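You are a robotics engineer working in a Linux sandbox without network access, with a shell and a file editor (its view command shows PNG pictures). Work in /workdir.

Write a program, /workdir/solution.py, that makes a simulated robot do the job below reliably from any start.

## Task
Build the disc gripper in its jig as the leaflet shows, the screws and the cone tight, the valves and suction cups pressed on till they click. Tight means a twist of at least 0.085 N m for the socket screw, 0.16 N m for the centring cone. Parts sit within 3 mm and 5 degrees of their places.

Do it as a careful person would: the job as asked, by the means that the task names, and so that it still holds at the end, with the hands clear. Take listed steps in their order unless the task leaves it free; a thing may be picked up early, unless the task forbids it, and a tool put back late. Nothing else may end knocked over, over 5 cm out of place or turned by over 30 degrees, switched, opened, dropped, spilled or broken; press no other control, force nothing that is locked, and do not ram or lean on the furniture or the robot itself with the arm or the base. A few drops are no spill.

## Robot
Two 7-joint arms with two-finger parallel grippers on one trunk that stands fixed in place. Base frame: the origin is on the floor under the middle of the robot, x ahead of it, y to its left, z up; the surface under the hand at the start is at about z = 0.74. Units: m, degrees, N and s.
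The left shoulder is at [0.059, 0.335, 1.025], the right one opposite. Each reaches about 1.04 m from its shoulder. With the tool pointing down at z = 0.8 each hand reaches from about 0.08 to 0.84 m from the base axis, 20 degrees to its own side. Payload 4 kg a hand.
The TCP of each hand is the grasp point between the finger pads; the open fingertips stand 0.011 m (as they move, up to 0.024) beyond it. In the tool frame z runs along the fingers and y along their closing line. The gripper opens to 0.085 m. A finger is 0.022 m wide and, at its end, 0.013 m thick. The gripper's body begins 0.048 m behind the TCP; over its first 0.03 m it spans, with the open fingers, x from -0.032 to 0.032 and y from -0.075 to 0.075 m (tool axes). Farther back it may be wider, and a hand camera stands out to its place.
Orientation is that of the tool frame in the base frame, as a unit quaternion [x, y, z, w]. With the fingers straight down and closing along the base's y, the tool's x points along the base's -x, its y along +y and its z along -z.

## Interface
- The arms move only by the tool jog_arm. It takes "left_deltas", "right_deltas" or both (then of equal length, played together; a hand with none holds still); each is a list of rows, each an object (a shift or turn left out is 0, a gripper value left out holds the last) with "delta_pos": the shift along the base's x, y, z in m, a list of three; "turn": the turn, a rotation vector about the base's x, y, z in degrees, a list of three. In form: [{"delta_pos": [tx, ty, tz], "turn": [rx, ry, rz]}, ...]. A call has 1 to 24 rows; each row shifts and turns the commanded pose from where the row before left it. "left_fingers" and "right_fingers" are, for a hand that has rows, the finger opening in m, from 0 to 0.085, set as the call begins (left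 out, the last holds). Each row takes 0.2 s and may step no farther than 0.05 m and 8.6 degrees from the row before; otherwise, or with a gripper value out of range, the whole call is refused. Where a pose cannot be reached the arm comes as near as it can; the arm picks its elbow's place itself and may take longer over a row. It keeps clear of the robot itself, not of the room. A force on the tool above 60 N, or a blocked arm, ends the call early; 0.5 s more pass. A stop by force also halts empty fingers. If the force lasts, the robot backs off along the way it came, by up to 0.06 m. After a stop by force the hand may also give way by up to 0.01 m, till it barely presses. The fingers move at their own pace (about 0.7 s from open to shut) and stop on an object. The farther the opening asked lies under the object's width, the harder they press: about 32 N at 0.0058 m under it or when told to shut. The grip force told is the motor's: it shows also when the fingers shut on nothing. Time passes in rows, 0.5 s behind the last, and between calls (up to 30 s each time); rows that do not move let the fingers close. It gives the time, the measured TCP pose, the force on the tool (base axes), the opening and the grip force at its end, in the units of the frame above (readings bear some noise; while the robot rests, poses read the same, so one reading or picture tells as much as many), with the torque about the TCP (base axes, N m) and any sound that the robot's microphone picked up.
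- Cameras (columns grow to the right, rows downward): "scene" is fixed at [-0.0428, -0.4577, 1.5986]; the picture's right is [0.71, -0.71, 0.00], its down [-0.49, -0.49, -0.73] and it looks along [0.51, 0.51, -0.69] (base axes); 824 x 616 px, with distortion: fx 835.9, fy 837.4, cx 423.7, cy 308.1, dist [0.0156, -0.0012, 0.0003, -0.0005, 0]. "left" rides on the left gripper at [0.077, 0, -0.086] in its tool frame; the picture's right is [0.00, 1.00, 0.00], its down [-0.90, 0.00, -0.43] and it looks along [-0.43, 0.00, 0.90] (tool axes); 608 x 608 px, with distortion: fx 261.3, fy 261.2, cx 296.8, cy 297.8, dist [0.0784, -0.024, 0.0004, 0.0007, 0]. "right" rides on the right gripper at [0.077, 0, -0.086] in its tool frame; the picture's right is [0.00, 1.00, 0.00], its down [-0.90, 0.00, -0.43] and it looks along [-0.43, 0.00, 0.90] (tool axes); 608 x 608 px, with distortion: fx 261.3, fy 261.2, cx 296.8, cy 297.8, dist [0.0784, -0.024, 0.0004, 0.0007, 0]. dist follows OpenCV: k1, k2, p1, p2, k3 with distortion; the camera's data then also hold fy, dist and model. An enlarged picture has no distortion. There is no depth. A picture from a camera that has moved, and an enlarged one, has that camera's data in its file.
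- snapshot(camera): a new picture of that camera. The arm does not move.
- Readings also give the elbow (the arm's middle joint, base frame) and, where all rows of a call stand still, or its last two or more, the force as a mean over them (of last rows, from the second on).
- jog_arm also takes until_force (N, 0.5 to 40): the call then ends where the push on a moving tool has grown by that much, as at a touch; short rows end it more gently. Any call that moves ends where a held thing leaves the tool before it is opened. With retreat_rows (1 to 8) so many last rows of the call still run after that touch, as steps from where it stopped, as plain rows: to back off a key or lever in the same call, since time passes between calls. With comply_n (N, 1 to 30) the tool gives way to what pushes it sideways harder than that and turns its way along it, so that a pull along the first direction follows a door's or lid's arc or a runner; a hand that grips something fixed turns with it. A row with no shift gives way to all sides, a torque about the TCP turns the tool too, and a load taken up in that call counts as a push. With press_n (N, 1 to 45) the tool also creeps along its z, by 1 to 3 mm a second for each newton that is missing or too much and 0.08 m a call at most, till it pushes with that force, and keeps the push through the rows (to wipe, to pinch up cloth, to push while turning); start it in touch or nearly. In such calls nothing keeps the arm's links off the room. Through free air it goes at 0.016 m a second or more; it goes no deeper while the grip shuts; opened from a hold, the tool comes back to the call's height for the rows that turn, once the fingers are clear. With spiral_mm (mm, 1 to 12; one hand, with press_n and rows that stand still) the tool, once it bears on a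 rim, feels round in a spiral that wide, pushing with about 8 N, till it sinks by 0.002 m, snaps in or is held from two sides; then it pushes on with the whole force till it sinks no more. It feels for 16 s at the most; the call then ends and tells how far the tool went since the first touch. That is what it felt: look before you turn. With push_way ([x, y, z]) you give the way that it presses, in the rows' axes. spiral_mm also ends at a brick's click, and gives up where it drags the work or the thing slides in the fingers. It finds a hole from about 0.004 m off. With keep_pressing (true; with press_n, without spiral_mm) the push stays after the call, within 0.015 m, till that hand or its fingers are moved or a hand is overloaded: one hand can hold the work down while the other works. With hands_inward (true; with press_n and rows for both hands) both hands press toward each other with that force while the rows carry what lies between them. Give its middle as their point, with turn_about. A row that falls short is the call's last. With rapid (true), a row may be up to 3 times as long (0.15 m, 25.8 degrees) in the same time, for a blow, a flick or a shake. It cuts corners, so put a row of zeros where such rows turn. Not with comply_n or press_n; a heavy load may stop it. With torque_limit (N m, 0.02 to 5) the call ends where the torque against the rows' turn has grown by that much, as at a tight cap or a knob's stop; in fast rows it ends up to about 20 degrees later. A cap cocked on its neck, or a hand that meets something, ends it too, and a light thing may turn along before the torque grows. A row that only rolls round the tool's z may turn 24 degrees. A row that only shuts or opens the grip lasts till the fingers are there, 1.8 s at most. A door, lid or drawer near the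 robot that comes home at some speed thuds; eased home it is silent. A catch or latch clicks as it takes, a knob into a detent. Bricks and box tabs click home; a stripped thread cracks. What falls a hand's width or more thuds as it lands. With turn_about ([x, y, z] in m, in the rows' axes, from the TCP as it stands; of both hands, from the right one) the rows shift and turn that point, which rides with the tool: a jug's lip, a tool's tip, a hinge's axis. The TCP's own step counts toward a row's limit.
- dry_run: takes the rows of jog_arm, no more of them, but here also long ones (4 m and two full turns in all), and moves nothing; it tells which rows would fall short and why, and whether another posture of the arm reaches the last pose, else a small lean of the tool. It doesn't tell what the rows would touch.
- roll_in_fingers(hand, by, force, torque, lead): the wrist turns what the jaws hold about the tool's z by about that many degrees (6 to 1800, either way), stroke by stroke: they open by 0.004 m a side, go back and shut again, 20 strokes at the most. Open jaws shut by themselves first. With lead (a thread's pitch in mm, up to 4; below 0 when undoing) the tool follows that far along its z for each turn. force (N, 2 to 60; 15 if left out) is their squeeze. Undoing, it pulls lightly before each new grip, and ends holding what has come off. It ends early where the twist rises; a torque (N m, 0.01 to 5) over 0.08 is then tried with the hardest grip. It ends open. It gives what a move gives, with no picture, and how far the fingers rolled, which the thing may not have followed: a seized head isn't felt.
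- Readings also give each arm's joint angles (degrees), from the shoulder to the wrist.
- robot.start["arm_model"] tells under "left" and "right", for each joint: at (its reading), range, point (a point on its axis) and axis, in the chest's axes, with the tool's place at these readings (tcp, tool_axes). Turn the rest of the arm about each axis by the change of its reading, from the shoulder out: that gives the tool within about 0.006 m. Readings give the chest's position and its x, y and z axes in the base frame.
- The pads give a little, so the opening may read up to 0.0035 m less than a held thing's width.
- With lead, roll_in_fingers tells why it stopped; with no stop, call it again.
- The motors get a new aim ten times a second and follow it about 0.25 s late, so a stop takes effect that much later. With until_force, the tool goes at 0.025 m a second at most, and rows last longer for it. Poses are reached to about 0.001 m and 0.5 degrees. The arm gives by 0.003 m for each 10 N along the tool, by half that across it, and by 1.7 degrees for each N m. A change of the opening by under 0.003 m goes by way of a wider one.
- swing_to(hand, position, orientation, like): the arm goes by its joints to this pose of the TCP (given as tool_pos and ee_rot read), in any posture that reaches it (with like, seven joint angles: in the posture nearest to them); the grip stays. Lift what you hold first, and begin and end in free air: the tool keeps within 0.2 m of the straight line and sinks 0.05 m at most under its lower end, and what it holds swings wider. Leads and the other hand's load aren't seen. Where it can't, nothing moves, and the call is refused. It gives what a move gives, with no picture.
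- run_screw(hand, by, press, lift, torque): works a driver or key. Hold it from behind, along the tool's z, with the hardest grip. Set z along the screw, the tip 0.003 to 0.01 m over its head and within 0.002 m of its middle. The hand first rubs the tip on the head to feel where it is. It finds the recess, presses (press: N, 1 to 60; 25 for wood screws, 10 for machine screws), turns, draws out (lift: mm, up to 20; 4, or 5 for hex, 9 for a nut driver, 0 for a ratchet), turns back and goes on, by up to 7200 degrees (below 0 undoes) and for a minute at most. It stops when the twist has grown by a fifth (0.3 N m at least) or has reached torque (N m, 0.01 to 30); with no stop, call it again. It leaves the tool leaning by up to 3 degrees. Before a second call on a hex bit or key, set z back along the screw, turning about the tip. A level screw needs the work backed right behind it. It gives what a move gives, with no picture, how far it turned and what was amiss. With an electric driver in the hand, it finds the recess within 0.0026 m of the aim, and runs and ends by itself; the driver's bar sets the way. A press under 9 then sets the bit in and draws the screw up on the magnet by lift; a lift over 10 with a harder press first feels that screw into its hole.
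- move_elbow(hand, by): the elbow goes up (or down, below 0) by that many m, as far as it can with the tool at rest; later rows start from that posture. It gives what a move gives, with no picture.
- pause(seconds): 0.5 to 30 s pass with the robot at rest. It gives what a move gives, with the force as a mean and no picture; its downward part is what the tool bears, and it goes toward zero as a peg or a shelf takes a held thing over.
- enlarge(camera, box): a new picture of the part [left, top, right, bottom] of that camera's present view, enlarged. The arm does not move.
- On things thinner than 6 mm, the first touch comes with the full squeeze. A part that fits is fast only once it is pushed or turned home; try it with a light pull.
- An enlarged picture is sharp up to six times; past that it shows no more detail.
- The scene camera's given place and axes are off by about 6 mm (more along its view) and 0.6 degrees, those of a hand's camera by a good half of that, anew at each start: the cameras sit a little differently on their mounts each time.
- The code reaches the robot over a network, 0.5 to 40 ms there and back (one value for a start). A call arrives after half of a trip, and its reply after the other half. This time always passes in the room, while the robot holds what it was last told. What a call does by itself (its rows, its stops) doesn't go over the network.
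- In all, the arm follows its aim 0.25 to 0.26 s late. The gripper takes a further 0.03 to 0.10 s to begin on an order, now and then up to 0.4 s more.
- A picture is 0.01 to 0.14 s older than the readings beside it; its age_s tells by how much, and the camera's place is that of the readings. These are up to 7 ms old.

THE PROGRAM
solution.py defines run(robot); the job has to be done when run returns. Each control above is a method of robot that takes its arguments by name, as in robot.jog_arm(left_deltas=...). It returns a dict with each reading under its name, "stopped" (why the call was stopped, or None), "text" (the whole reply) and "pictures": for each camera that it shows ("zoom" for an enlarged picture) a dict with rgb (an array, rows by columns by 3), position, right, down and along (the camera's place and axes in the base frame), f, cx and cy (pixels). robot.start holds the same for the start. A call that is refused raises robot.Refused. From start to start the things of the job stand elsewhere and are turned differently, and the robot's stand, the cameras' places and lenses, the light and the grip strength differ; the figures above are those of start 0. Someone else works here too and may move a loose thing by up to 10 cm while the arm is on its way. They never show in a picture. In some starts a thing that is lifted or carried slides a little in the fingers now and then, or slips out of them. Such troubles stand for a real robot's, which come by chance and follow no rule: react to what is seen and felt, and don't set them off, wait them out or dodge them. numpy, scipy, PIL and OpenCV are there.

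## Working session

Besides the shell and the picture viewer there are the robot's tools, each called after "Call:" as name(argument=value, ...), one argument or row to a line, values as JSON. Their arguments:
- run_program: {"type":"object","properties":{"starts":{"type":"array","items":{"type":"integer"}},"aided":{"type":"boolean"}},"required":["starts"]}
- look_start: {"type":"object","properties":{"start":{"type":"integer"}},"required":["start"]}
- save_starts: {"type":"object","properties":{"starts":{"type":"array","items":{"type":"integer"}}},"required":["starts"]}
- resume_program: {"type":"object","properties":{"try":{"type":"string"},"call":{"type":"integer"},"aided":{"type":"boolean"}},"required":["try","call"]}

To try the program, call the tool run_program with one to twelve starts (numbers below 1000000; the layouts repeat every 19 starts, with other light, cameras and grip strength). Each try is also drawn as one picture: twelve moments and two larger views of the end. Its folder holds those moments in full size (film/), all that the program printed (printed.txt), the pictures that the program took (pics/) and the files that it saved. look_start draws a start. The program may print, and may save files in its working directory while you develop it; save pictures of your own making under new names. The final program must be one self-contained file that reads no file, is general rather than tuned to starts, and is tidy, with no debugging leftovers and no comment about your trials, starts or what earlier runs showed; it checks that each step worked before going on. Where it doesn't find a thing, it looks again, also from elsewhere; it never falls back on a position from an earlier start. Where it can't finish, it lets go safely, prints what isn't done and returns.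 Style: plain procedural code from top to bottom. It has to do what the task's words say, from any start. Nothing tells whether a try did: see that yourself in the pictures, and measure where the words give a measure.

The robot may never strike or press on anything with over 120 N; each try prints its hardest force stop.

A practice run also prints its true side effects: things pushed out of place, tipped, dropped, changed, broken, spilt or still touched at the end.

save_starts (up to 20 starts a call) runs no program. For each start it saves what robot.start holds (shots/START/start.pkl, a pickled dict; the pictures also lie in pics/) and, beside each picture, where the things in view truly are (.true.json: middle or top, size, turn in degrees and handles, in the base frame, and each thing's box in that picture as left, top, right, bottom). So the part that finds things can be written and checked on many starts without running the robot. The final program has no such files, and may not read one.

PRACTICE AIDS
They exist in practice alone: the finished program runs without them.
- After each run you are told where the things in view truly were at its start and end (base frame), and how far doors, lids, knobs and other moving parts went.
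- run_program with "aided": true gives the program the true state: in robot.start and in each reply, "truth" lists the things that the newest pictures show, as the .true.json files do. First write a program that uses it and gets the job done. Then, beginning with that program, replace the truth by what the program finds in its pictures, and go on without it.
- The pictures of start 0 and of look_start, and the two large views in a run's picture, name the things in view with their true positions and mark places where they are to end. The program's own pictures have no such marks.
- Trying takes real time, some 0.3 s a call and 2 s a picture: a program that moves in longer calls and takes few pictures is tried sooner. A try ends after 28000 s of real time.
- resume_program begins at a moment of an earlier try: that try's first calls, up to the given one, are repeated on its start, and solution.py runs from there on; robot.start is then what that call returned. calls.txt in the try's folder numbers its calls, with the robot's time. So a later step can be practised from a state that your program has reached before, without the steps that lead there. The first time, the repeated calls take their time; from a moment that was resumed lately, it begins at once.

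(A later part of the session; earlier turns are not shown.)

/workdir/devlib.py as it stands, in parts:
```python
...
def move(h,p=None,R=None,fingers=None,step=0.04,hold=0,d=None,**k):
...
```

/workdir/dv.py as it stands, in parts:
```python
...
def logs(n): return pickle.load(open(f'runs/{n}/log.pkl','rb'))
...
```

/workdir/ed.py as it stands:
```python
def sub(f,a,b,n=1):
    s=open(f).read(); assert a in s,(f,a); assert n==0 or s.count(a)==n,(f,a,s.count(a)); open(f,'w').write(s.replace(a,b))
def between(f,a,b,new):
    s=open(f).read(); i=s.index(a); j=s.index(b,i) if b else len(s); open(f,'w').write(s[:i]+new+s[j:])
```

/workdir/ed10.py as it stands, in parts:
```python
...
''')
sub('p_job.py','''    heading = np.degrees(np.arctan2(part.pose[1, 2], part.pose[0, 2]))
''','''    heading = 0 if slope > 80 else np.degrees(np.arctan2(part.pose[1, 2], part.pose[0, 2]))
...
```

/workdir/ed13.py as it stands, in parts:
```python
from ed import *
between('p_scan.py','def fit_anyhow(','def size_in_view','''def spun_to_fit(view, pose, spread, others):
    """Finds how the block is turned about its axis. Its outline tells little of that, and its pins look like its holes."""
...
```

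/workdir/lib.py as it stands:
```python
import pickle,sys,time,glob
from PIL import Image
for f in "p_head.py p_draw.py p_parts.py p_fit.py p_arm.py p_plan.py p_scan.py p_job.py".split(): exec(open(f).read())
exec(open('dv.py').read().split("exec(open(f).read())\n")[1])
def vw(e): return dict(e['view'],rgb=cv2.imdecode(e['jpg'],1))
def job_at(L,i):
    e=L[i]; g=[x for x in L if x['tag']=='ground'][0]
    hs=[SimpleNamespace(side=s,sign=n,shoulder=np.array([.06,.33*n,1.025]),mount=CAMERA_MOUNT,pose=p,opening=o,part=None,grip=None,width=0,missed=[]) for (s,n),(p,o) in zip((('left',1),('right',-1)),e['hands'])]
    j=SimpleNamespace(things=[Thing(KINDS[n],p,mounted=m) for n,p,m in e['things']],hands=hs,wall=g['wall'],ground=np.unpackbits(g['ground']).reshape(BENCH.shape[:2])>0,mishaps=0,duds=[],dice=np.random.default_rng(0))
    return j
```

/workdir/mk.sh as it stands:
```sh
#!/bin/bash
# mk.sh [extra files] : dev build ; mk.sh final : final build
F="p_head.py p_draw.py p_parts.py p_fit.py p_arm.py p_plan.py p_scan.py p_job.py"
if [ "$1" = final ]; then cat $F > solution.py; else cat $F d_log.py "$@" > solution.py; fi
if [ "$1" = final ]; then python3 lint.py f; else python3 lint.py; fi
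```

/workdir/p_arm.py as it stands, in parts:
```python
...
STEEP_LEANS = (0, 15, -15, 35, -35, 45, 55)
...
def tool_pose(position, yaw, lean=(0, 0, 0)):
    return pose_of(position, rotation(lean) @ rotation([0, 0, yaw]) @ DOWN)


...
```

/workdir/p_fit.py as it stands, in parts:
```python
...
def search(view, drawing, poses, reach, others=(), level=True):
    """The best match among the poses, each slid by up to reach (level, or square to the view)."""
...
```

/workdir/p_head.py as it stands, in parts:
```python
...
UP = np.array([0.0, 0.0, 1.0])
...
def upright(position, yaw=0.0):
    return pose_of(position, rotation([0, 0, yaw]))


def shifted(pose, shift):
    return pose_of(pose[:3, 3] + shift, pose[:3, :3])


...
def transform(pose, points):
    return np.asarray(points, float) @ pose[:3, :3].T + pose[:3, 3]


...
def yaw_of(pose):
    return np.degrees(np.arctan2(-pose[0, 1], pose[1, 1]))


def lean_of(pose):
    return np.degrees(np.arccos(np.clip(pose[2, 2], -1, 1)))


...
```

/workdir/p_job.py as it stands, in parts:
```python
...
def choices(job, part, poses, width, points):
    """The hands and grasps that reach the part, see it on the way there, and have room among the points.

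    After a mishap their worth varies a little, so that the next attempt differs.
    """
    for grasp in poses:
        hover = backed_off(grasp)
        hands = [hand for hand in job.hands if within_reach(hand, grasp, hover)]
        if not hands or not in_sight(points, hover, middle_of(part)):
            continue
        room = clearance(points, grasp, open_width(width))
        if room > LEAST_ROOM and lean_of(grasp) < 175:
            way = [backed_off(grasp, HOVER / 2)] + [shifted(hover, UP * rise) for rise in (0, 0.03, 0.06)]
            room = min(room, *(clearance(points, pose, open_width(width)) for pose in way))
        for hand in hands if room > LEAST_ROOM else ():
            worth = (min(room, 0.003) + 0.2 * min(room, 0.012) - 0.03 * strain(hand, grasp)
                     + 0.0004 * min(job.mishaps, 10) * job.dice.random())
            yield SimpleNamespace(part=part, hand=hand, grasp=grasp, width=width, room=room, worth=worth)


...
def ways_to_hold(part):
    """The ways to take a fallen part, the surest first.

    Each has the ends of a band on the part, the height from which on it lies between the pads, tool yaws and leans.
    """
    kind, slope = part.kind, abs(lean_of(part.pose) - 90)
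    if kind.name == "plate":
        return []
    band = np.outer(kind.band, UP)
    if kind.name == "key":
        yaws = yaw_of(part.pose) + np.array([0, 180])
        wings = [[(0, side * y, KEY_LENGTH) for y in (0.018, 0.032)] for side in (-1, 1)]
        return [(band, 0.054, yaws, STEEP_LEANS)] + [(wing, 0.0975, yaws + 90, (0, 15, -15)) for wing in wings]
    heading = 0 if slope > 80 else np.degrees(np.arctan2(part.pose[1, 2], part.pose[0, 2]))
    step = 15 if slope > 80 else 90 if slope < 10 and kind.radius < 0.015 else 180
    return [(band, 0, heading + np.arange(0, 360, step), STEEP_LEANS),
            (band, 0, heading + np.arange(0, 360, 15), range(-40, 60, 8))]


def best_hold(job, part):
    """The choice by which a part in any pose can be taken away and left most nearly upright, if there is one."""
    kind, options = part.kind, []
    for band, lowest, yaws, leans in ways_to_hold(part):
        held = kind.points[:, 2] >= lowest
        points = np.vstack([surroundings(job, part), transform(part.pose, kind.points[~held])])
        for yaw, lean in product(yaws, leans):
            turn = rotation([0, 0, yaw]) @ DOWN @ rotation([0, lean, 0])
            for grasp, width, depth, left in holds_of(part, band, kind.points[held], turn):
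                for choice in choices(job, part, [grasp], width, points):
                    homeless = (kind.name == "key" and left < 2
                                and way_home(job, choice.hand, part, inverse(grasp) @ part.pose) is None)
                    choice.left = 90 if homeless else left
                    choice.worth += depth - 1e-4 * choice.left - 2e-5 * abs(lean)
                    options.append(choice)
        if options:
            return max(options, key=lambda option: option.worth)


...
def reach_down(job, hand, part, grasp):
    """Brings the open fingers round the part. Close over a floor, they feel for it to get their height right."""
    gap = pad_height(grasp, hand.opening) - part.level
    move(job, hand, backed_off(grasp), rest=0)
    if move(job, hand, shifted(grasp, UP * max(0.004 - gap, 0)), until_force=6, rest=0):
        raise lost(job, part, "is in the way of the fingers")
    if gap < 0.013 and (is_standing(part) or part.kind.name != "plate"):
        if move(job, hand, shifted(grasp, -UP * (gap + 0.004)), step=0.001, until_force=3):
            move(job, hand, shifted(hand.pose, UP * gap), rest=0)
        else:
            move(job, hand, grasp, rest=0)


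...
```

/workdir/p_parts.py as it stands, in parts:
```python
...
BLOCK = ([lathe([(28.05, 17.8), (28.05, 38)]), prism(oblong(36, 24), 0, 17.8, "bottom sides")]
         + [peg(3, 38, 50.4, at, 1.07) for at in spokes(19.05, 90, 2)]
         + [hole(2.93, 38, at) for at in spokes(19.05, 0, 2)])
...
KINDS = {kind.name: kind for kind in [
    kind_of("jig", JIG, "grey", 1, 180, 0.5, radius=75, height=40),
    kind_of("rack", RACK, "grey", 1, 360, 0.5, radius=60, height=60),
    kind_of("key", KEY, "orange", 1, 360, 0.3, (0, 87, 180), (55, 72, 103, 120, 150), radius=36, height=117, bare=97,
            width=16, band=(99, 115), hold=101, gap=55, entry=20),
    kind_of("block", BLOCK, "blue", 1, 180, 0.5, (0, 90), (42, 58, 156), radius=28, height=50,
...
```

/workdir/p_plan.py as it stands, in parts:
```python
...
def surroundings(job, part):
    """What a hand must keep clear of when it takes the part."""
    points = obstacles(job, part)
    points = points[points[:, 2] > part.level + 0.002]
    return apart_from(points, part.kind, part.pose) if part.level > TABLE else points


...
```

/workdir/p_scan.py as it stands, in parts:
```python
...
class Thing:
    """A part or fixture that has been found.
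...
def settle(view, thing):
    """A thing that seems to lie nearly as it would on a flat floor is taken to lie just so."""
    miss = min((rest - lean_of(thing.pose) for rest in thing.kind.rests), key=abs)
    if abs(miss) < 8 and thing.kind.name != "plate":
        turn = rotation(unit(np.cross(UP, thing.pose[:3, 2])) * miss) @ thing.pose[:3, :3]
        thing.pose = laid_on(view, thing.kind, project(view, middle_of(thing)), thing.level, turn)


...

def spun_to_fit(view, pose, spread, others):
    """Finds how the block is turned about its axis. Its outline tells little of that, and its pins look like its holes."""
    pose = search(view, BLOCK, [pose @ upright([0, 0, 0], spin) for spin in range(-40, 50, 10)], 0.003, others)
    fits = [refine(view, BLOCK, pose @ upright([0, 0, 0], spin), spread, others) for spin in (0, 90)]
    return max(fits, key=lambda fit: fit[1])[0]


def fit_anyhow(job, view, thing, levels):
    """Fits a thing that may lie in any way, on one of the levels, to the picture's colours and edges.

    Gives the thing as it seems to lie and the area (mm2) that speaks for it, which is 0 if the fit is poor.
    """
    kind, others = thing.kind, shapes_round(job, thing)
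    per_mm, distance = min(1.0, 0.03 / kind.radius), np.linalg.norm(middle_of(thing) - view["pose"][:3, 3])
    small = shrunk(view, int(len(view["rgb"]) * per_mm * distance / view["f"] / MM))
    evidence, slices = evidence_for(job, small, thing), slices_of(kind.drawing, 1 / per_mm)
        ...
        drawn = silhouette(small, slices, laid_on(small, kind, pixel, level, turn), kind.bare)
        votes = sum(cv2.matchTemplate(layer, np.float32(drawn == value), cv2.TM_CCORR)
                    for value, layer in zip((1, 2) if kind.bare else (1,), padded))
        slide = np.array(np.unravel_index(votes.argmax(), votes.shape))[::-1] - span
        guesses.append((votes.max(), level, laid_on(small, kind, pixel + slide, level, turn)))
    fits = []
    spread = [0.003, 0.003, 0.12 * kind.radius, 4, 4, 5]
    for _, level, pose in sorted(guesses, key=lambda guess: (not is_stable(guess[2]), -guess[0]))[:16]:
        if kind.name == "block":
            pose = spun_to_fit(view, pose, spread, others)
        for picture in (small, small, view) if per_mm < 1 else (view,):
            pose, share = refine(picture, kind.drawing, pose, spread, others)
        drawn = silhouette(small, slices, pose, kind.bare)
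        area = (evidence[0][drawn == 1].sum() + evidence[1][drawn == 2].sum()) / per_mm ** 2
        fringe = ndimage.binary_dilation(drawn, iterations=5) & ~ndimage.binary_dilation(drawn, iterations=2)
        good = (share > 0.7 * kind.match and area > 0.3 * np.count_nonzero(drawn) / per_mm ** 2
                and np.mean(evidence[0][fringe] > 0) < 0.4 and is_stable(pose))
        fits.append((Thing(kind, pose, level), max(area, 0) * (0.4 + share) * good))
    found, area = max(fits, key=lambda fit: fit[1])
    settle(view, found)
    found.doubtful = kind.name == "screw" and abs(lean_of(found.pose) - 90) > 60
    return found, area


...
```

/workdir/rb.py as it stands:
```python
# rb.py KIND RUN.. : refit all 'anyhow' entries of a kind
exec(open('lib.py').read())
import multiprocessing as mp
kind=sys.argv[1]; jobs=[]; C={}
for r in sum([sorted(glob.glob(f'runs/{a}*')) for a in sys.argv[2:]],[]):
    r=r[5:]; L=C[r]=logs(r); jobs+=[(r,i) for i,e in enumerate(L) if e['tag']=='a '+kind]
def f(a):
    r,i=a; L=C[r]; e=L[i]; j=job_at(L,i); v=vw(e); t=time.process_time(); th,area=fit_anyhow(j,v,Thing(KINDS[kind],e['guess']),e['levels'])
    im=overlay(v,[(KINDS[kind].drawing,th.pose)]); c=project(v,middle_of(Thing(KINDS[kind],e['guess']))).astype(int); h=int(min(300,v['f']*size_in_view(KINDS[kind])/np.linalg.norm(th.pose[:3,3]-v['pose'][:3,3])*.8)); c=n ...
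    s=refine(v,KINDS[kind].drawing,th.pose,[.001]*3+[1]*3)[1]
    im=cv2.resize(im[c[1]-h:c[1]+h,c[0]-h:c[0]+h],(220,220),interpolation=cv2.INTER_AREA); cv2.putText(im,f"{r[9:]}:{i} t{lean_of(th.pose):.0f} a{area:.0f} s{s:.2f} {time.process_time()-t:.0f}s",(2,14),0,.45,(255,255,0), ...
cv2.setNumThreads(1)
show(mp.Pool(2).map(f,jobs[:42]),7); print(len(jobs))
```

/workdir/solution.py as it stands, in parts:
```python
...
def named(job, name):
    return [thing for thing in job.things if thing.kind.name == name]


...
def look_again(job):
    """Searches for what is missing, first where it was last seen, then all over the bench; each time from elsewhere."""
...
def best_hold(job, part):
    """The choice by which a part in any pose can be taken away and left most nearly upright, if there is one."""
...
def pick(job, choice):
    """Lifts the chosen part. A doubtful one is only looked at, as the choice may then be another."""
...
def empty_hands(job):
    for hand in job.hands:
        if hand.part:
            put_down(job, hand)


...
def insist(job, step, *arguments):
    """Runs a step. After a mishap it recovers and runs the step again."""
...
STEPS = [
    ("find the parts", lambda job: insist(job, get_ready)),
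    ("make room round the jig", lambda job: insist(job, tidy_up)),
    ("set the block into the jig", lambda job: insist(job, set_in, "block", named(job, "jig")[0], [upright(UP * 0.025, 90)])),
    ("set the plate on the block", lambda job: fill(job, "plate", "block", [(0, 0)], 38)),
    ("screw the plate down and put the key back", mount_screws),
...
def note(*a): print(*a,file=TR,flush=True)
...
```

View /tmp/a.png

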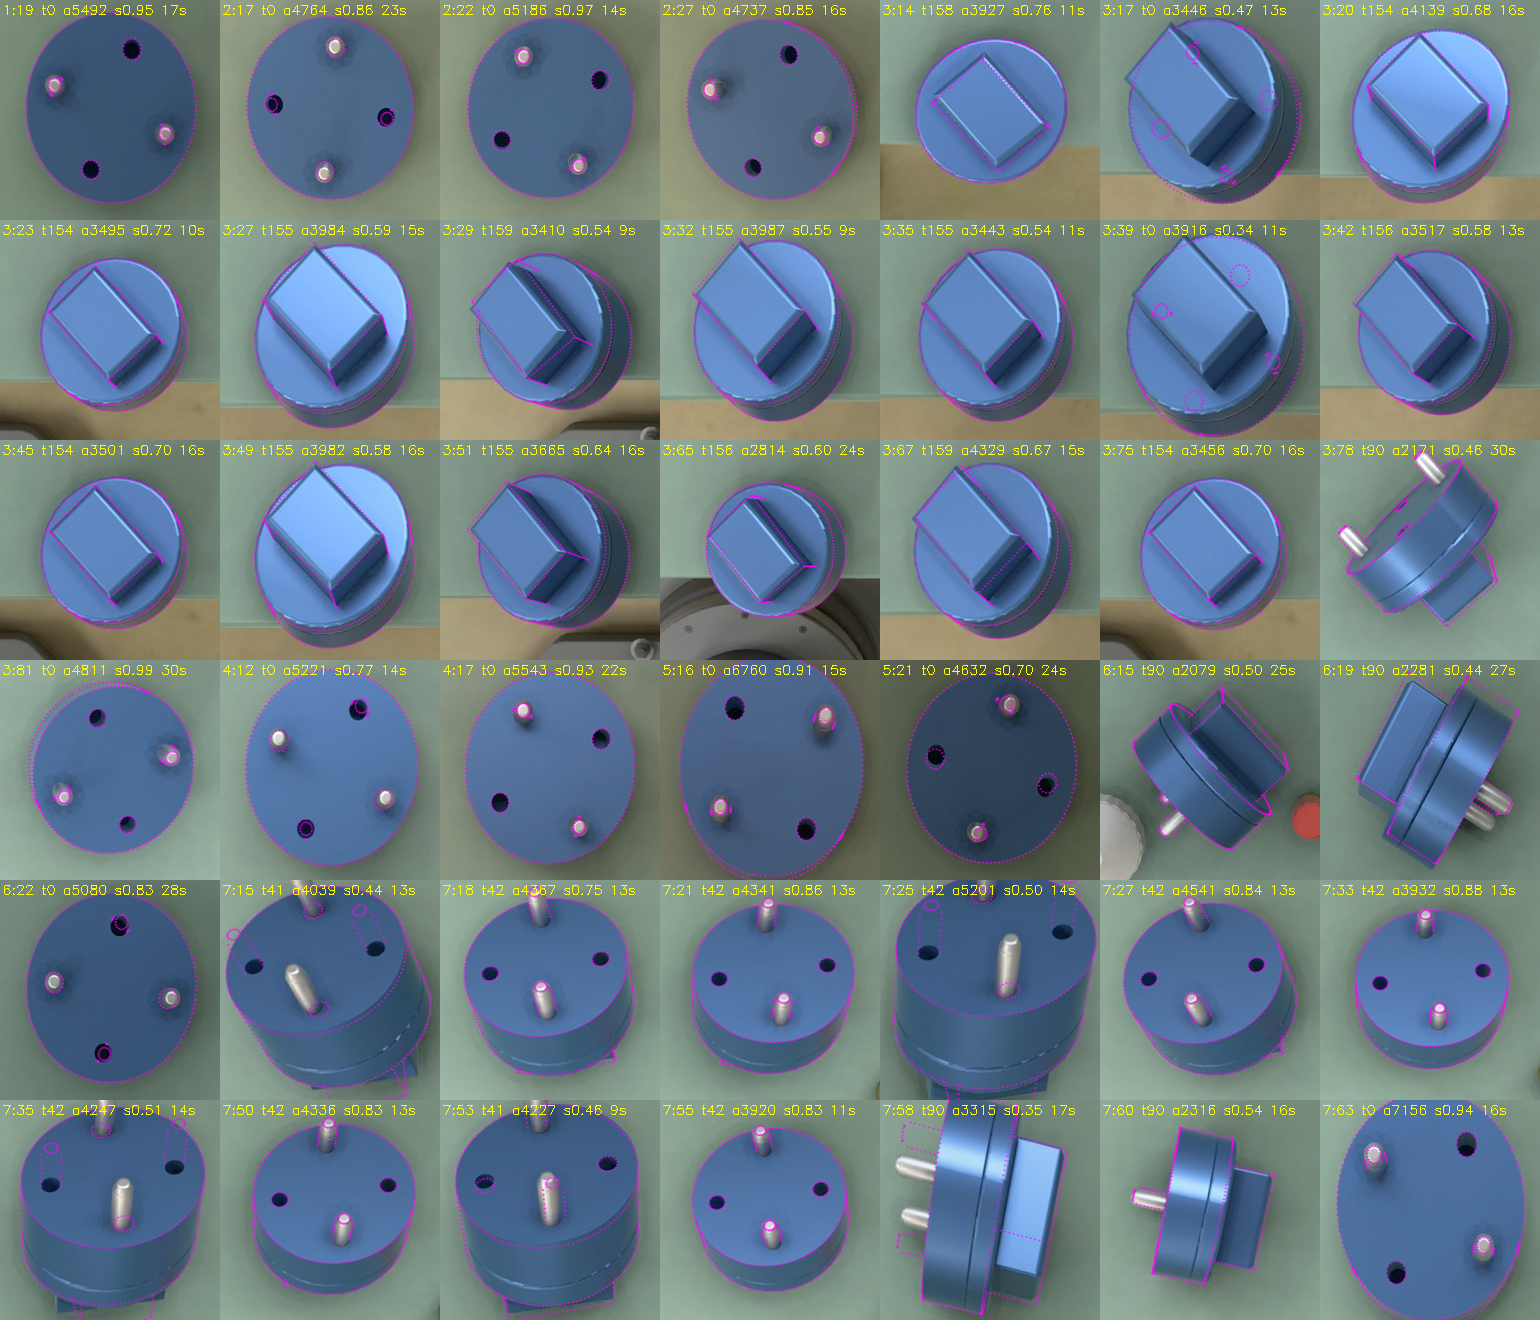

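```bash
cd /workdir; cat > /tmp/t.py <<'E'
exec(open('lib.py').read())
K=KINDS['block']
r0=refine
def refine(*a,**k):
    p,s=r0(*a,**k); print(f"t{lean_of(p):.0f} y{yaw_of(p):.0f} z{p[2,3]:.4f} s{s:.2f}",end=' | '); return p,s
for r,i in [('037_start2',17)]:
    L=logs(r); e=L[i]; j=job_at(L,i); v=vw(e)
    th,area=fit_anyhow(j,v,Thing(K,e['guess']),e['levels'])
    print('\n',yaw_of(th.pose),area)
E
OMP_NUM_THREADS=1 python3 /tmp/t.py
```

```text
t0 y-8 z0.7384 s0.75 | t1 y80 z0.7385 s0.72 | t2 y-6 z0.7383 s0.84 | t0 y80 z0.7384 s0.70 | t0 y173 z0.7384 s0.75 | t1 y173 z0.7385 s0.83 | t155 y38 z0.7872 s0.28 | t156 y-48 z0.7875 s0.27 | t155 y37 z0.7874 s0.28 | t156 y106 z0.7867 s0.23 | t156 y17 z0.7854 s0.24 | t157 y19 z0.7832 s0.25 | t155 y62 z0.7818 s0.24 | t156 y-31 z0.7824 s0.23 | t156 y62 z0.7772 s0.36 | t156 y3 z0.7850 s0.25 | t155 y-92 z0.7867 s0.25 | t156 y3 z0.7834 s0.27 | t156 y7 z0.7878 s0.26 | t156 y-87 z0.7843 s0.22 | t156 y7 z0.7879 s0.26 | t156 y-33 z0.7860 s0.27 | t156 y-126 z0.7833 s0.21 | t156 y-33 z0.7871 s0.30 | t158 y120 z0.7853 s0.30 | t157 y29 z0.7846 s0.28 | t158 y120 z0.7840 s0.29 | t155 y92 z0.7829 s0.28 | t156 y-1 z0.7827 s0.30 | t157 y-2 z0.7770 s0.38 | t157 y-23 z0.7848 s0.26 | t156 y-117 z0.7847 s0.21 | t158 y-24 z0.7844 s0.30 | t156 y-176 z0.7837 s0.28 | t154 y98 z0.7875 s0.28 | t158 y-176 z0.7784 s0.41 | t155 y-73 z0.7785 s0.33 | t156 y-168 z0.7788 s0.31 | t156 y-74 z0.7771 s0.35 | t155 y-13 z0.7833 s0.21 | t155 y-98 z0.7863 s0.25 | t155 y-98 z0.7880 s0.27 | t155 y167 z0.7866 s0.23 | t156 y83 z0.7863 s0.24 | t156 y83 z0.7865 s0.25 | t155 y179 z0.7889 s0.28 | t156 y91 z0.7883 s0.26 | t155 y179 z0.7898 s0.27 | 
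 -6.27933662595174 4763.683650190114
```

```bash
cd /workdir; cat > ed14.py <<'E'
from ed import *
between('p_scan.py','def spun_to_fit(','def fit_anyhow(','''def spins(pose, angles):
    return [pose @ upright([0, 0, 0], angle) for angle in angles]


def tell_pins_from_holes(view, pose, spread, others):
    """The block's pose, or that pose with a quarter turn, whichever fits better."""
    fits = [refine(view, BLOCK, refine(view, BLOCK, spun, spread, others)[0], spread, others)
            for spun in spins(pose, (0, 90))]
    return max(fits, key=lambda fit: fit[1])[0]


''')
sub('p_scan.py','''            pose = spun_to_fit(view, pose, spread, others)
''','''            pose = search(view, BLOCK, spins(pose, range(-40, 50, 10)), 0.003, others)
''')
sub('p_scan.py','''    settle(view, found)
''','''    if kind.name == "block":
        found.pose = tell_pins_from_holes(view, found.pose, spread, others)
    settle(view, found)
''')
E
python3 ed14.py; time OMP_NUM_THREADS=1 python3 rb.py block 037
```

```text
43
real	5m40.117s
user	9m22.499s
sys	0m9.974s
```

View /tmp/a.png

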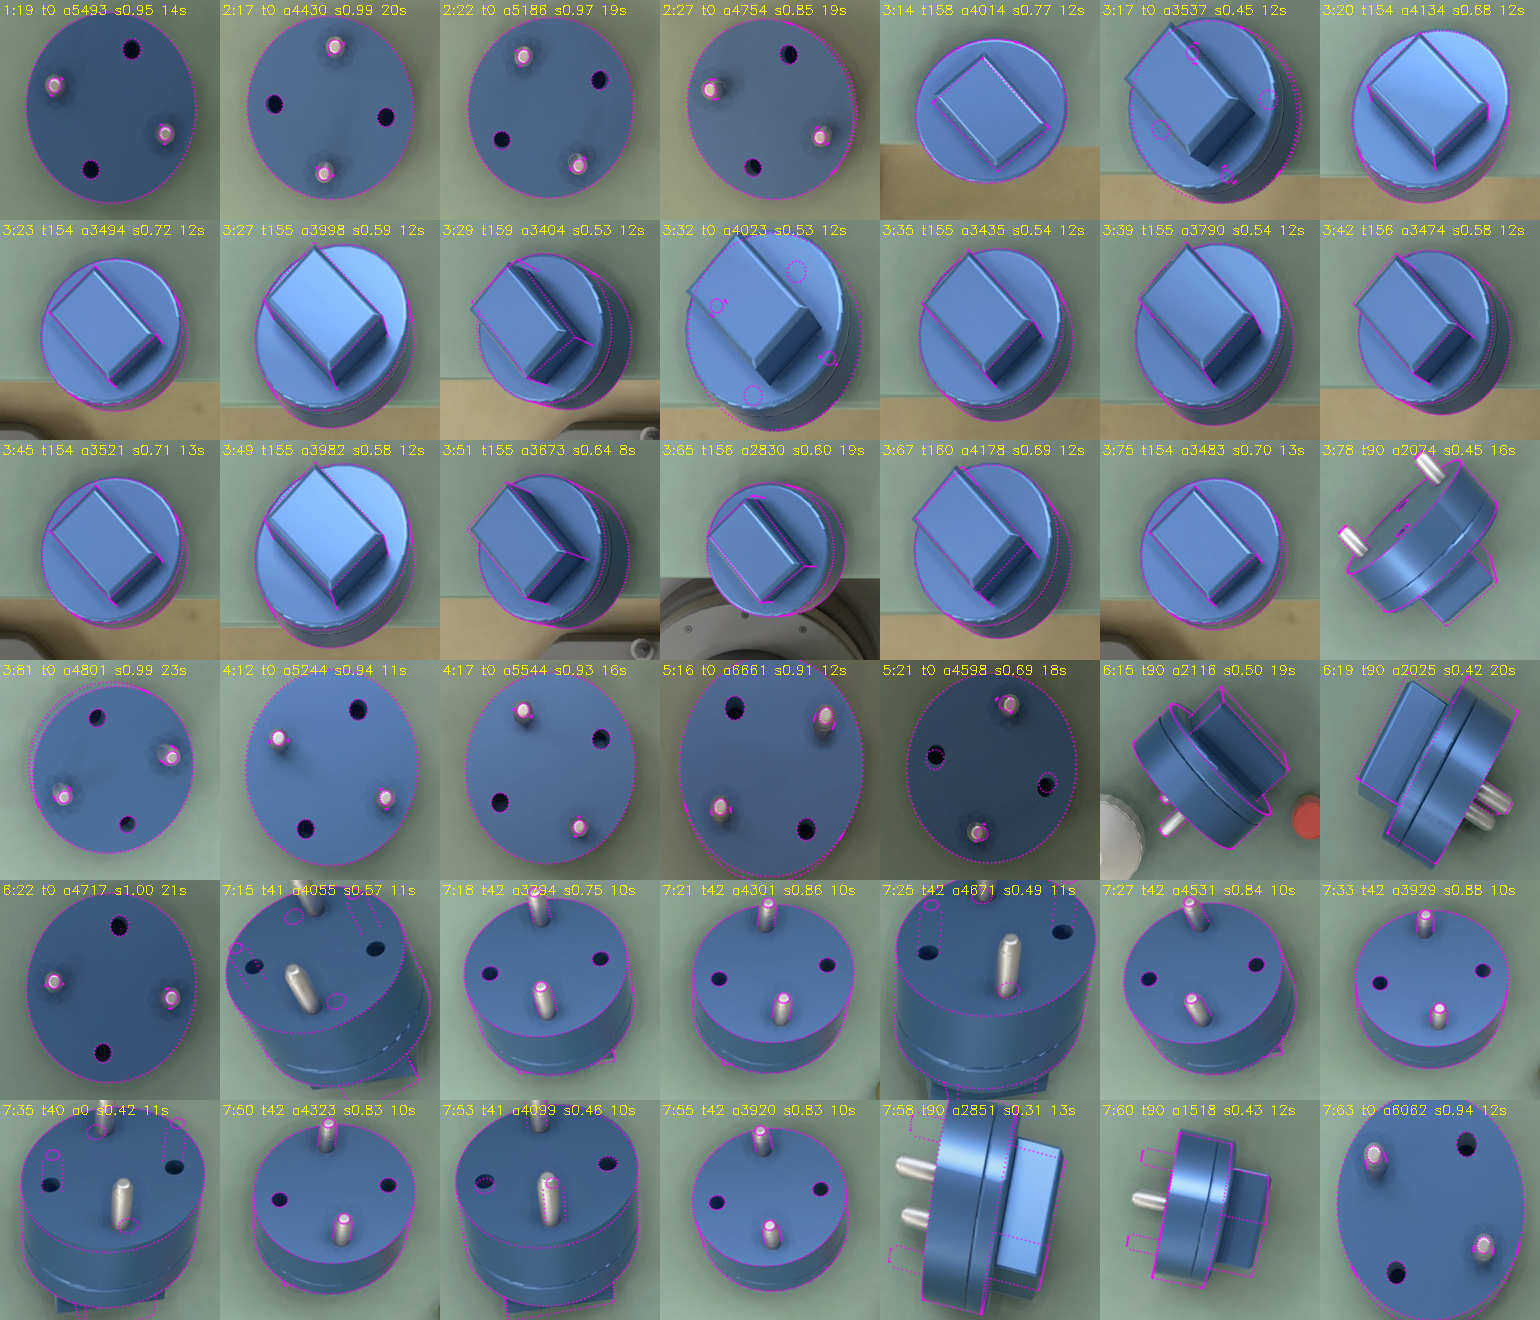

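```bash
cd /workdir; cat > ed15.py <<'E'
from ed import *
sub('p_job.py','''            yield SimpleNamespace(part=part, hand=hand, grasp=grasp, width=width, room=room, worth=worth)''',
'''            yield SimpleNamespace(part=part, hand=hand, grasp=grasp, width=width, room=room, worth=worth, left=0)''')
sub('p_job.py','''    After a mishap their worth varies a little, so that the next attempt differs.
''','''    left is the tilt in which the part can then be left.
    After a mishap their worth varies a little, so that the next attempt differs.
''')
sub('p_job.py','''    if kind.name == "plate":
        return []
    band = np.outer''','''    band = np.outer''')
sub('p_job.py','''    return [(band, 0, heading + np.arange(0, 360, step), STEEP_LEANS),
            (band, 0, heading + np.arange(0, 360, 15), range(-40, 60, 8))]
''','''    return [(band, 0, heading + np.arange(0, 360, step), STEEP_LEANS),
            (band, 0, heading + np.arange(0, 360, 15), range(-40, 60, 8)),
            ([band[1] - UP * 0.004, band[1]], 0, heading + np.arange(0, 360, 15), STEEP_LEANS)]


def hold_by_stud(job, plate):
    """The choice by which the plate can be taken by the stud in its middle, if there is one."""
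    body = plate.kind.points[np.linalg.norm(plate.kind.points[:, :2], axis=1) > 0.005]
    points = np.vstack([surroundings(job, plate), transform(plate.pose, body)])
    poses = [plate.pose @ tool_pose(UP * 0.035, yaw) for yaw in range(0, 360, 15)]
    return max(choices(job, plate, poses, 0.0069, points), key=lambda option: option.worth, default=None)
''')
sub('p_job.py','''    kind, options = part.kind, []
    for band, lowest''','''    kind, options = part.kind, []
    if kind.name == "plate":
        return hold_by_stud(job, part)
    for band, lowest''')
sub('p_job.py','''        if move(job, hand, shifted(grasp, -UP * (gap + 0.004)), step=0.001, until_force=3):
            move(job, hand, shifted(hand.pose, UP * gap), rest=0)
        else:
            move(job, hand, grasp, rest=0)
''','''        touched = move(job, hand, shifted(grasp, -UP * (gap + 0.004)), step=0.001, until_force=3)
        felt = shifted(hand.pose, UP * gap)
        move(job, hand, felt if touched and felt[2, 3] - grasp[2, 3] < 0.0045 else grasp, rest=0)
''')
E
python3 ed15.py; cat x_drop.py x_drop2.py; cat d_log.py; cat dr.py
```

```text
ORDER=None
DROP=[0]; RNG=[None]
@wrapped
def _command(inner,job,hand,control,moves=True,/,**a):
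    k=hand.side+'_deltas'
    if DROP[0] and hand.part and control=='jog_arm' and np.any([r['delta_pos'] for r in a[k]]):
        DROP[0]-=1
        if not DROP[0]:
            n=int(RNG[0].integers(1,max(2,len(a[k])-1))); rows=a[k]; fk=hand.side+'_fingers'
            r=job.robot.jog_arm(**{k:rows[:n]}); note('DROP',hand.part.kind.name,r[hand.side+'_tool_pos'])
            job.robot.jog_arm(**{k:rows[n:n+3] or rows[-1:],fk:min(.085,hand.width+.012)})
            return inner(job,hand,control,True,**{k:[{}]*5,fk:0.0})
    return inner(job,hand,control,moves,**a)
def dropping(job,name,support,seats):
    job.seats = [Thing(KINDS[name], support.pose @ seat, support.pose[2, 3] + max(seat[2, 3], 0.008)) for seat in seats]
    if name=='key': job.seats=[]
    hand=fetch(job,name,[support.pose@s for s in seats],(0,) if name in('key','cone') else LEANS)
    DROP[0]=1
    if name=='key':
        plate=named(job,'plate')[0]; travel(job,hand,key_at(hand,plate.pose[:3,3]+UP*.045,yaw_for(hand,plate.pose[:3,3],120)))
    else: line_up(job,hand,support,seats)
def once(job,*a):
    if not job.mishaps: dropping(job,*a)
    elif a[0]=='key': return_key(job)
def drops(job):
    RNG[0]=np.random.default_rng(int(abs(job.robot.start['left_tool_pos'][0])*1e4)); plate=named(job,'plate')[0]; up=lambda P,h:[upright(np.r_[p,h]*MM) for p in P]
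    W=dict(key=(named(job,'rack')[0],[KEY_HOME]),screw=(plate,up(spokes(19),-1.7)),cone=(plate,up([(0,0)],8)),valve=(plate,up(NIPPLES,8)),spring=(plate,up(POSTS,8)),cup=(plate,up(POSTS,30)))
    for name in ORDER or W:
        note('TEST',name)
        try: insist(job,once,name,*W[name]); note('RESULT',name,'ok')
        except GiveUp as e:
            note('RESULT',name,'FAIL',e); print('FAIL',name,e); stand_down(job)
            for n in missing(job): KINDS[n].count-=1
            for t in job.things:
                if is_loose(t) and stands_badly(job,t): t.mounted=True
STEPS[4:]=[('drops',drops)]
def drops2(job):
    RNG[0]=np.random.default_rng(int(abs(job.robot.start['left_tool_pos'][0])*1e4)); jig=named(job,'jig')[0]
    def test(name,*w):
        note('TEST',name); insist(job,once,name,*w); note('RESULT',name,'ok')
    test('block',jig,[upright(UP*.025,90)])
    insist(job,set_in,'block',jig,[upright(UP*.025,90)])
    for _ in range(2): test('plate',named(job,'block')[0],[upright(UP*.038)])
    fill(job,'plate','block',[(0,0)],38); note('RESULT','all','ok')
STEPS[2:]=[('drops',drops2)]


import pickle, time, traceback
np.set_printoptions(precision=2, suppress=True, linewidth=200)
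LOG=[]; TR=open('trace.txt','w'); NC=[0]; LAST={}; FITS=[]
def note(*a): print(*a,file=TR,flush=True)
STATE=None
def keep(tag,view,**k):
    ok,j=cv2.imencode('.jpg',view['rgb'],[1,95])
    LOG.append(dict(tag=tag,jpg=j,view={a:view[a] for a in('f','centre','pose')},**k)); return len(LOG)-1
def mm6(d): return np.round(np.array(d)*[1e3,1e3,1e3,1,1,1],1)
def wrapped(f):
    inner=globals()[f.__name__[1:]]; globals()[f.__name__[1:]]=lambda *a,**k:f(inner,*a,**k)
@wrapped
def _command(inner,job,hand,control,moves=True,/,**a):
    try: return inner(job,hand,control,moves,**a)
    finally:
        r=job.reply; h=hand.side; NC[0]+=1
        ex=[l for l in r['text'].split('\n') if not l.startswith(('left_','right_','chest','t:','left joints','right joints'))]
        ex=[l.replace('the force on the tool changed by as much as was asked; the commanded pose now lies on the row\'s line, as far along as the tool got','TOUCH') for l in ex]
        op={k:(round(v,4) if isinstance(v,float) else v) for k,v in a.items() if 'deltas' not in k and k not in('hand','push_way','press','lift','by','lead')}
        note(f"#{NC[0]} {r['t']} {h[0]} {control[:4]}",op or '',np.round((tip_of(hand) if hand.part and hand.part.kind.name=='key' else hand.pose[:3,3])*1000,1),f"y{tool_yaw(hand,hand.pose):.0f}",'e',np.round((np.array(r[h+'_tool_pos'])-hand.pose[:3,3])*1e3,1),'F',r[h+'_force'],'T',r[h+'_wrist_torque'],'J',np.round(r[h+'_joint angles']).astype(int).tolist(),'E',r[h+'_elbow'][2],'o',r[h+'_opening'],r[h+'_grasp_force'],ex or '')
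@wrapped
def _enlarged(inner,*a): NC[0]+=1; LAST['view']=inner(*a); LAST['first']=LAST.get('first') or LAST['view']; return LAST['view']
@wrapped
def _see_handle(inner,job,hand):
    r=inner(job,hand); note('  handle',keep('handle',LAST['view'],pose=hand.grip,kind='key'),hand.grip[:3,3]*1e3,'' if r else 'UNSEEN'); return r
@wrapped
def _refine(inner,view,drawing,pose,*a,**k):
    r=inner(view,drawing,pose,*a,**k); FITS.append(r); del FITS[:-20]; LAST.update(view=view,pose=r[0],share=r[1],others=a[1] if len(a)>1 else ()); return r
@wrapped
def _measure(inner,job,hand,thing,*a,**k):
    p=thing.pose; FITS.clear(); r=inner(job,hand,thing,*a,**k); n=thing.kind.name
    LAST['pose'],LAST['share']=max(FITS,key=lambda f:f[1])
    note('  measure',n,keep('m '+n,LAST['view'],pose=LAST['pose'],kind=n,guess=p,hand=hand.pose,opening=hand.opening,things=[(t.kind.name,t.pose) for t in job.things if t is not thing]),mm6(difference(LAST['pose'],p)),(thing.pose[:3,3]*1e3).round(1),round(LAST['share'],2),'' if r else 'UNSEEN'); return r
@wrapped
def _measure_grip(inner,job,hand,*a,**k):
    p=hand.grip; FITS.clear(); r=inner(job,hand,*a,**k); n=hand.part.kind.name
    LAST['pose'],LAST['share']=max(FITS,key=lambda f:f[1])
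    note('  grip',n,keep('g '+n,LAST['view'],pose=LAST['pose'],kind=n,guess=p,opening=hand.opening),mm6(difference(hand.grip,p)),(LAST['pose'][:3,3]*1e3).round(1),round(LAST['share'],2),'' if r else 'UNSEEN'); return r
@wrapped
def _see_tip(inner,hand,view,reach):
    FITS.clear()
    try: return inner(hand,view,reach)
    finally:
        p,s=max(FITS,key=lambda f:f[1]); note('  tip',keep('tip',view,pose=p,kind='key'),hand.grip[:3,3]*1e3,round(s,2))
@wrapped
def _aim_key(inner,job,hand,screw):
    p=screw.pose
    try: return inner(job,hand,screw)
    finally: note('  head',keep('head',LAST['view'],pose=screw.pose,kind='key'),mm6(difference(screw.pose,p)),(head_of(screw)*1e3).round(1),round(max(f[1] for f in FITS[-9:]),2))
@wrapped
def _take_stock(inner,job,hand,closely):
    b=list(job.things); t0=time.process_time(); LAST['first']=None; r=inner(job,hand,closely); f=lambda ts:[(t.kind.name,*(t.pose[:3,3]*1e3).round().astype(int).tolist(),round(lean_of(t.pose))) for t in ts]
    note('  scan',keep('scan',LAST['first'],things=[(t.kind.name,t.pose,t.mounted) for t in b],hand=hand.pose,opening=hand.opening),round(time.process_time()-t0,1),'+',f([t for t in job.things if t not in b]),'-',f([t for t in b if t not in job.things]),'cut',len(r)); return r
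@wrapped
def _fit_anyhow(inner,job,view,thing,levels):
    t0=time.process_time(); r=inner(job,view,thing,levels); p=r[0].pose; n=thing.kind.name
    note('  anyhow',n,keep('a '+n,view,pose=p,kind=n,guess=thing.pose,levels=levels,hands=[(h.pose,h.opening) for h in job.hands],things=[(t.kind.name,t.pose,t.mounted) for t in job.things if t is not thing]),(middle_of(r[0])*1e3).round(1),'tilt',round(lean_of(p)),'head',round(np.degrees(np.arctan2(p[1,2],p[0,2]))),'lv',round(r[0].level,3),'area',round(r[1]),round(time.process_time()-t0,1)); return r
@wrapped
def _best_hold(inner,job,part):
    t0=time.process_time(); r=inner(job,part); note('=h',part.kind.name,round(lean_of(part.pose)),r and (r.hand.side,round(float(r.room)*1e3,1),round(float(np.degrees(np.arcsin(r.grasp[2,0])))),'left',round(r.left),'w',round(r.width*1e3,1)),round(time.process_time()-t0,1)); return r
@wrapped
def _far_wall(inner,g):
    r=inner(g); LOG.append(dict(tag='ground',ground=np.packbits(g),wall=r)); return r
@wrapped
def _plan(inner,job,parts,*a):
    t0=time.process_time(); r=inner(job,parts,*a); note('==',parts[0].kind.name,r and (r.hand.side,round(float(r.room)*1e3,1),round(float(r.room)*1e3,1),round(180-lean_of(r.grasp))),round(time.process_time()-t0,1)); return r
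@wrapped
def _line_up(inner,*a):
    r=inner(*a); LAST['rel']=r[1]; return r
def depth(hand): note('  depth',mm6(difference(hand.pose,LAST['rel'])))
@wrapped
def _lower(inner,job,hand,rel):
    try: inner(job,hand,rel)
    finally: depth(hand)
@wrapped
def _press_home(inner,job,hand):
    try: inner(job,hand)
    finally: depth(hand)
Trouble.__init__=lambda s,m:(Exception.__init__(s,m),note('!! TROUBLE',m))[0]
@wrapped
def _calibrate(inner,job,h): r=inner(job,h); note('  calib',r,round(LAST['share'],2),mm6(difference(h.mount,CAMERA_MOUNT))); return r
_run=run
def run(robot):
    try: _run(robot)
    finally: pickle.dump(LOG,open('log.pkl','wb'))

CK={}
def checkpoint(job,name):
    ix=lambda t:None if t is None else job.things.index(t)
    CK[name]=pickle.dumps(dict(NC=NC[0],wall=job.wall,ground=job.ground,things=[(t.kind.name,t.pose,t.level,t.mounted,t.racked,t.doubtful) for t in job.things],hands=[{**vars(h),'part':ix(h.part)} for h in job.hands])); note('CHECKPOINT',name,NC[0]); pickle.dump(CK,open('ck.pkl','wb'))
def restore(job):
    import base64,zlib
    d=pickle.loads(zlib.decompress(base64.b64decode(STATE))); NC[0]=d['NC']; job.wall,job.ground=d['wall'],d['ground']; job.things=[Thing(KINDS[a[0]],*a[1:]) for a in d['things']]
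    job.hands=[SimpleNamespace(**{**h,'part':None if h['part'] is None else job.things[h['part']]}) for h in d['hands']]
@wrapped
def _tighten(inner,job,*a):
    if 'key' not in CK: checkpoint(job,'key')
    return inner(job,*a)
@wrapped
def _fill(inner,job,name,*a):
    checkpoint(job,name); return inner(job,name,*a)
# dr.py RUNprefix : compact story of drop tests
import sys,re,glob
for r in sum([sorted(glob.glob(f'runs/{a}*')) for a in sys.argv[1:]],[]):
    T=open(r+'/trace.txt').read().split('\n'); o=''; t=0; on=False
    for l in T:
        w=l.split()
        if l.startswith('#'):
            t=float(w[1]); c=w[0]
            if on and ' swin ' in l: o+=f' SWING{c}'
            if on and 'out of reach' in l: o+=f' OOR{c}'
            m=re.search(r"heard: ([^']*)",l)
            if on and m: o+=f' ({m.group(1)})'
        elif w[:1]==['TEST']: on=True; t0=t; o+=f'\n {w[1]}:'
        elif not on:
            if 'TROUBLE' in l: o+=' !!'+l[11:]
        elif w[:1]==['DROP']: o+=' drop@'+','.join(str(round(float(x)*1e3)) for x in re.findall(r'-?\d+\.?\d*',l))
        elif w[:1]==['RESULT']: o+=f' => {" ".join(w[2:])} {t-t0:.0f}s'
        elif w[:1]==['anyhow']:
            n=re.findall(r'-?\d+\.?\d*',l); f=[round(float(x)) for x in n]
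            o+=f' <{w[1]}{f[0]} {f[1]},{f[2]},{f[3]} t{f[4]}'+(' NONE' if not f[7] else '')+'>'
        elif w[:1]==['=h']: o+=' h:'+(w[1] if 'None' in l else '')+('None' if 'None' in l else w[3][2]+w[5]+'>'+w[7][:-1])
        elif 'TROUBLE' in l and not (o.split()[-1].startswith('drop@') or o.endswith(')')): o+=f' !!{c} '+l[11:60]
        elif 'UNSEEN' in l: o+=f' UNSEEN:{w[1]}{w[2]}'
    o=re.sub(r'( h:\S+)\1+',r'\1*',o)
    print(r[5:],o)
```

```bash
cd /workdir; cat > x_stud.py <<'E'
def stud(job):
    note('TEST','stud')
    def once(job):
        if not job.mishaps:
            c=best_hold(job,named(job,'plate')[0]); pick(job,c); empty_hands(job); look_again(job)
    insist(job,once); note('RESULT','stud','ok')
STEPS.append(STEPS[-1]); STEPS[-2]=('stud',stud)
E
./mk.sh x_drop.py x_drop2.py x_stud.py; python3 -c "
import ast;ast.parse(open('solution.py').read());print('ok')"
```

```text
build ok
ok
```

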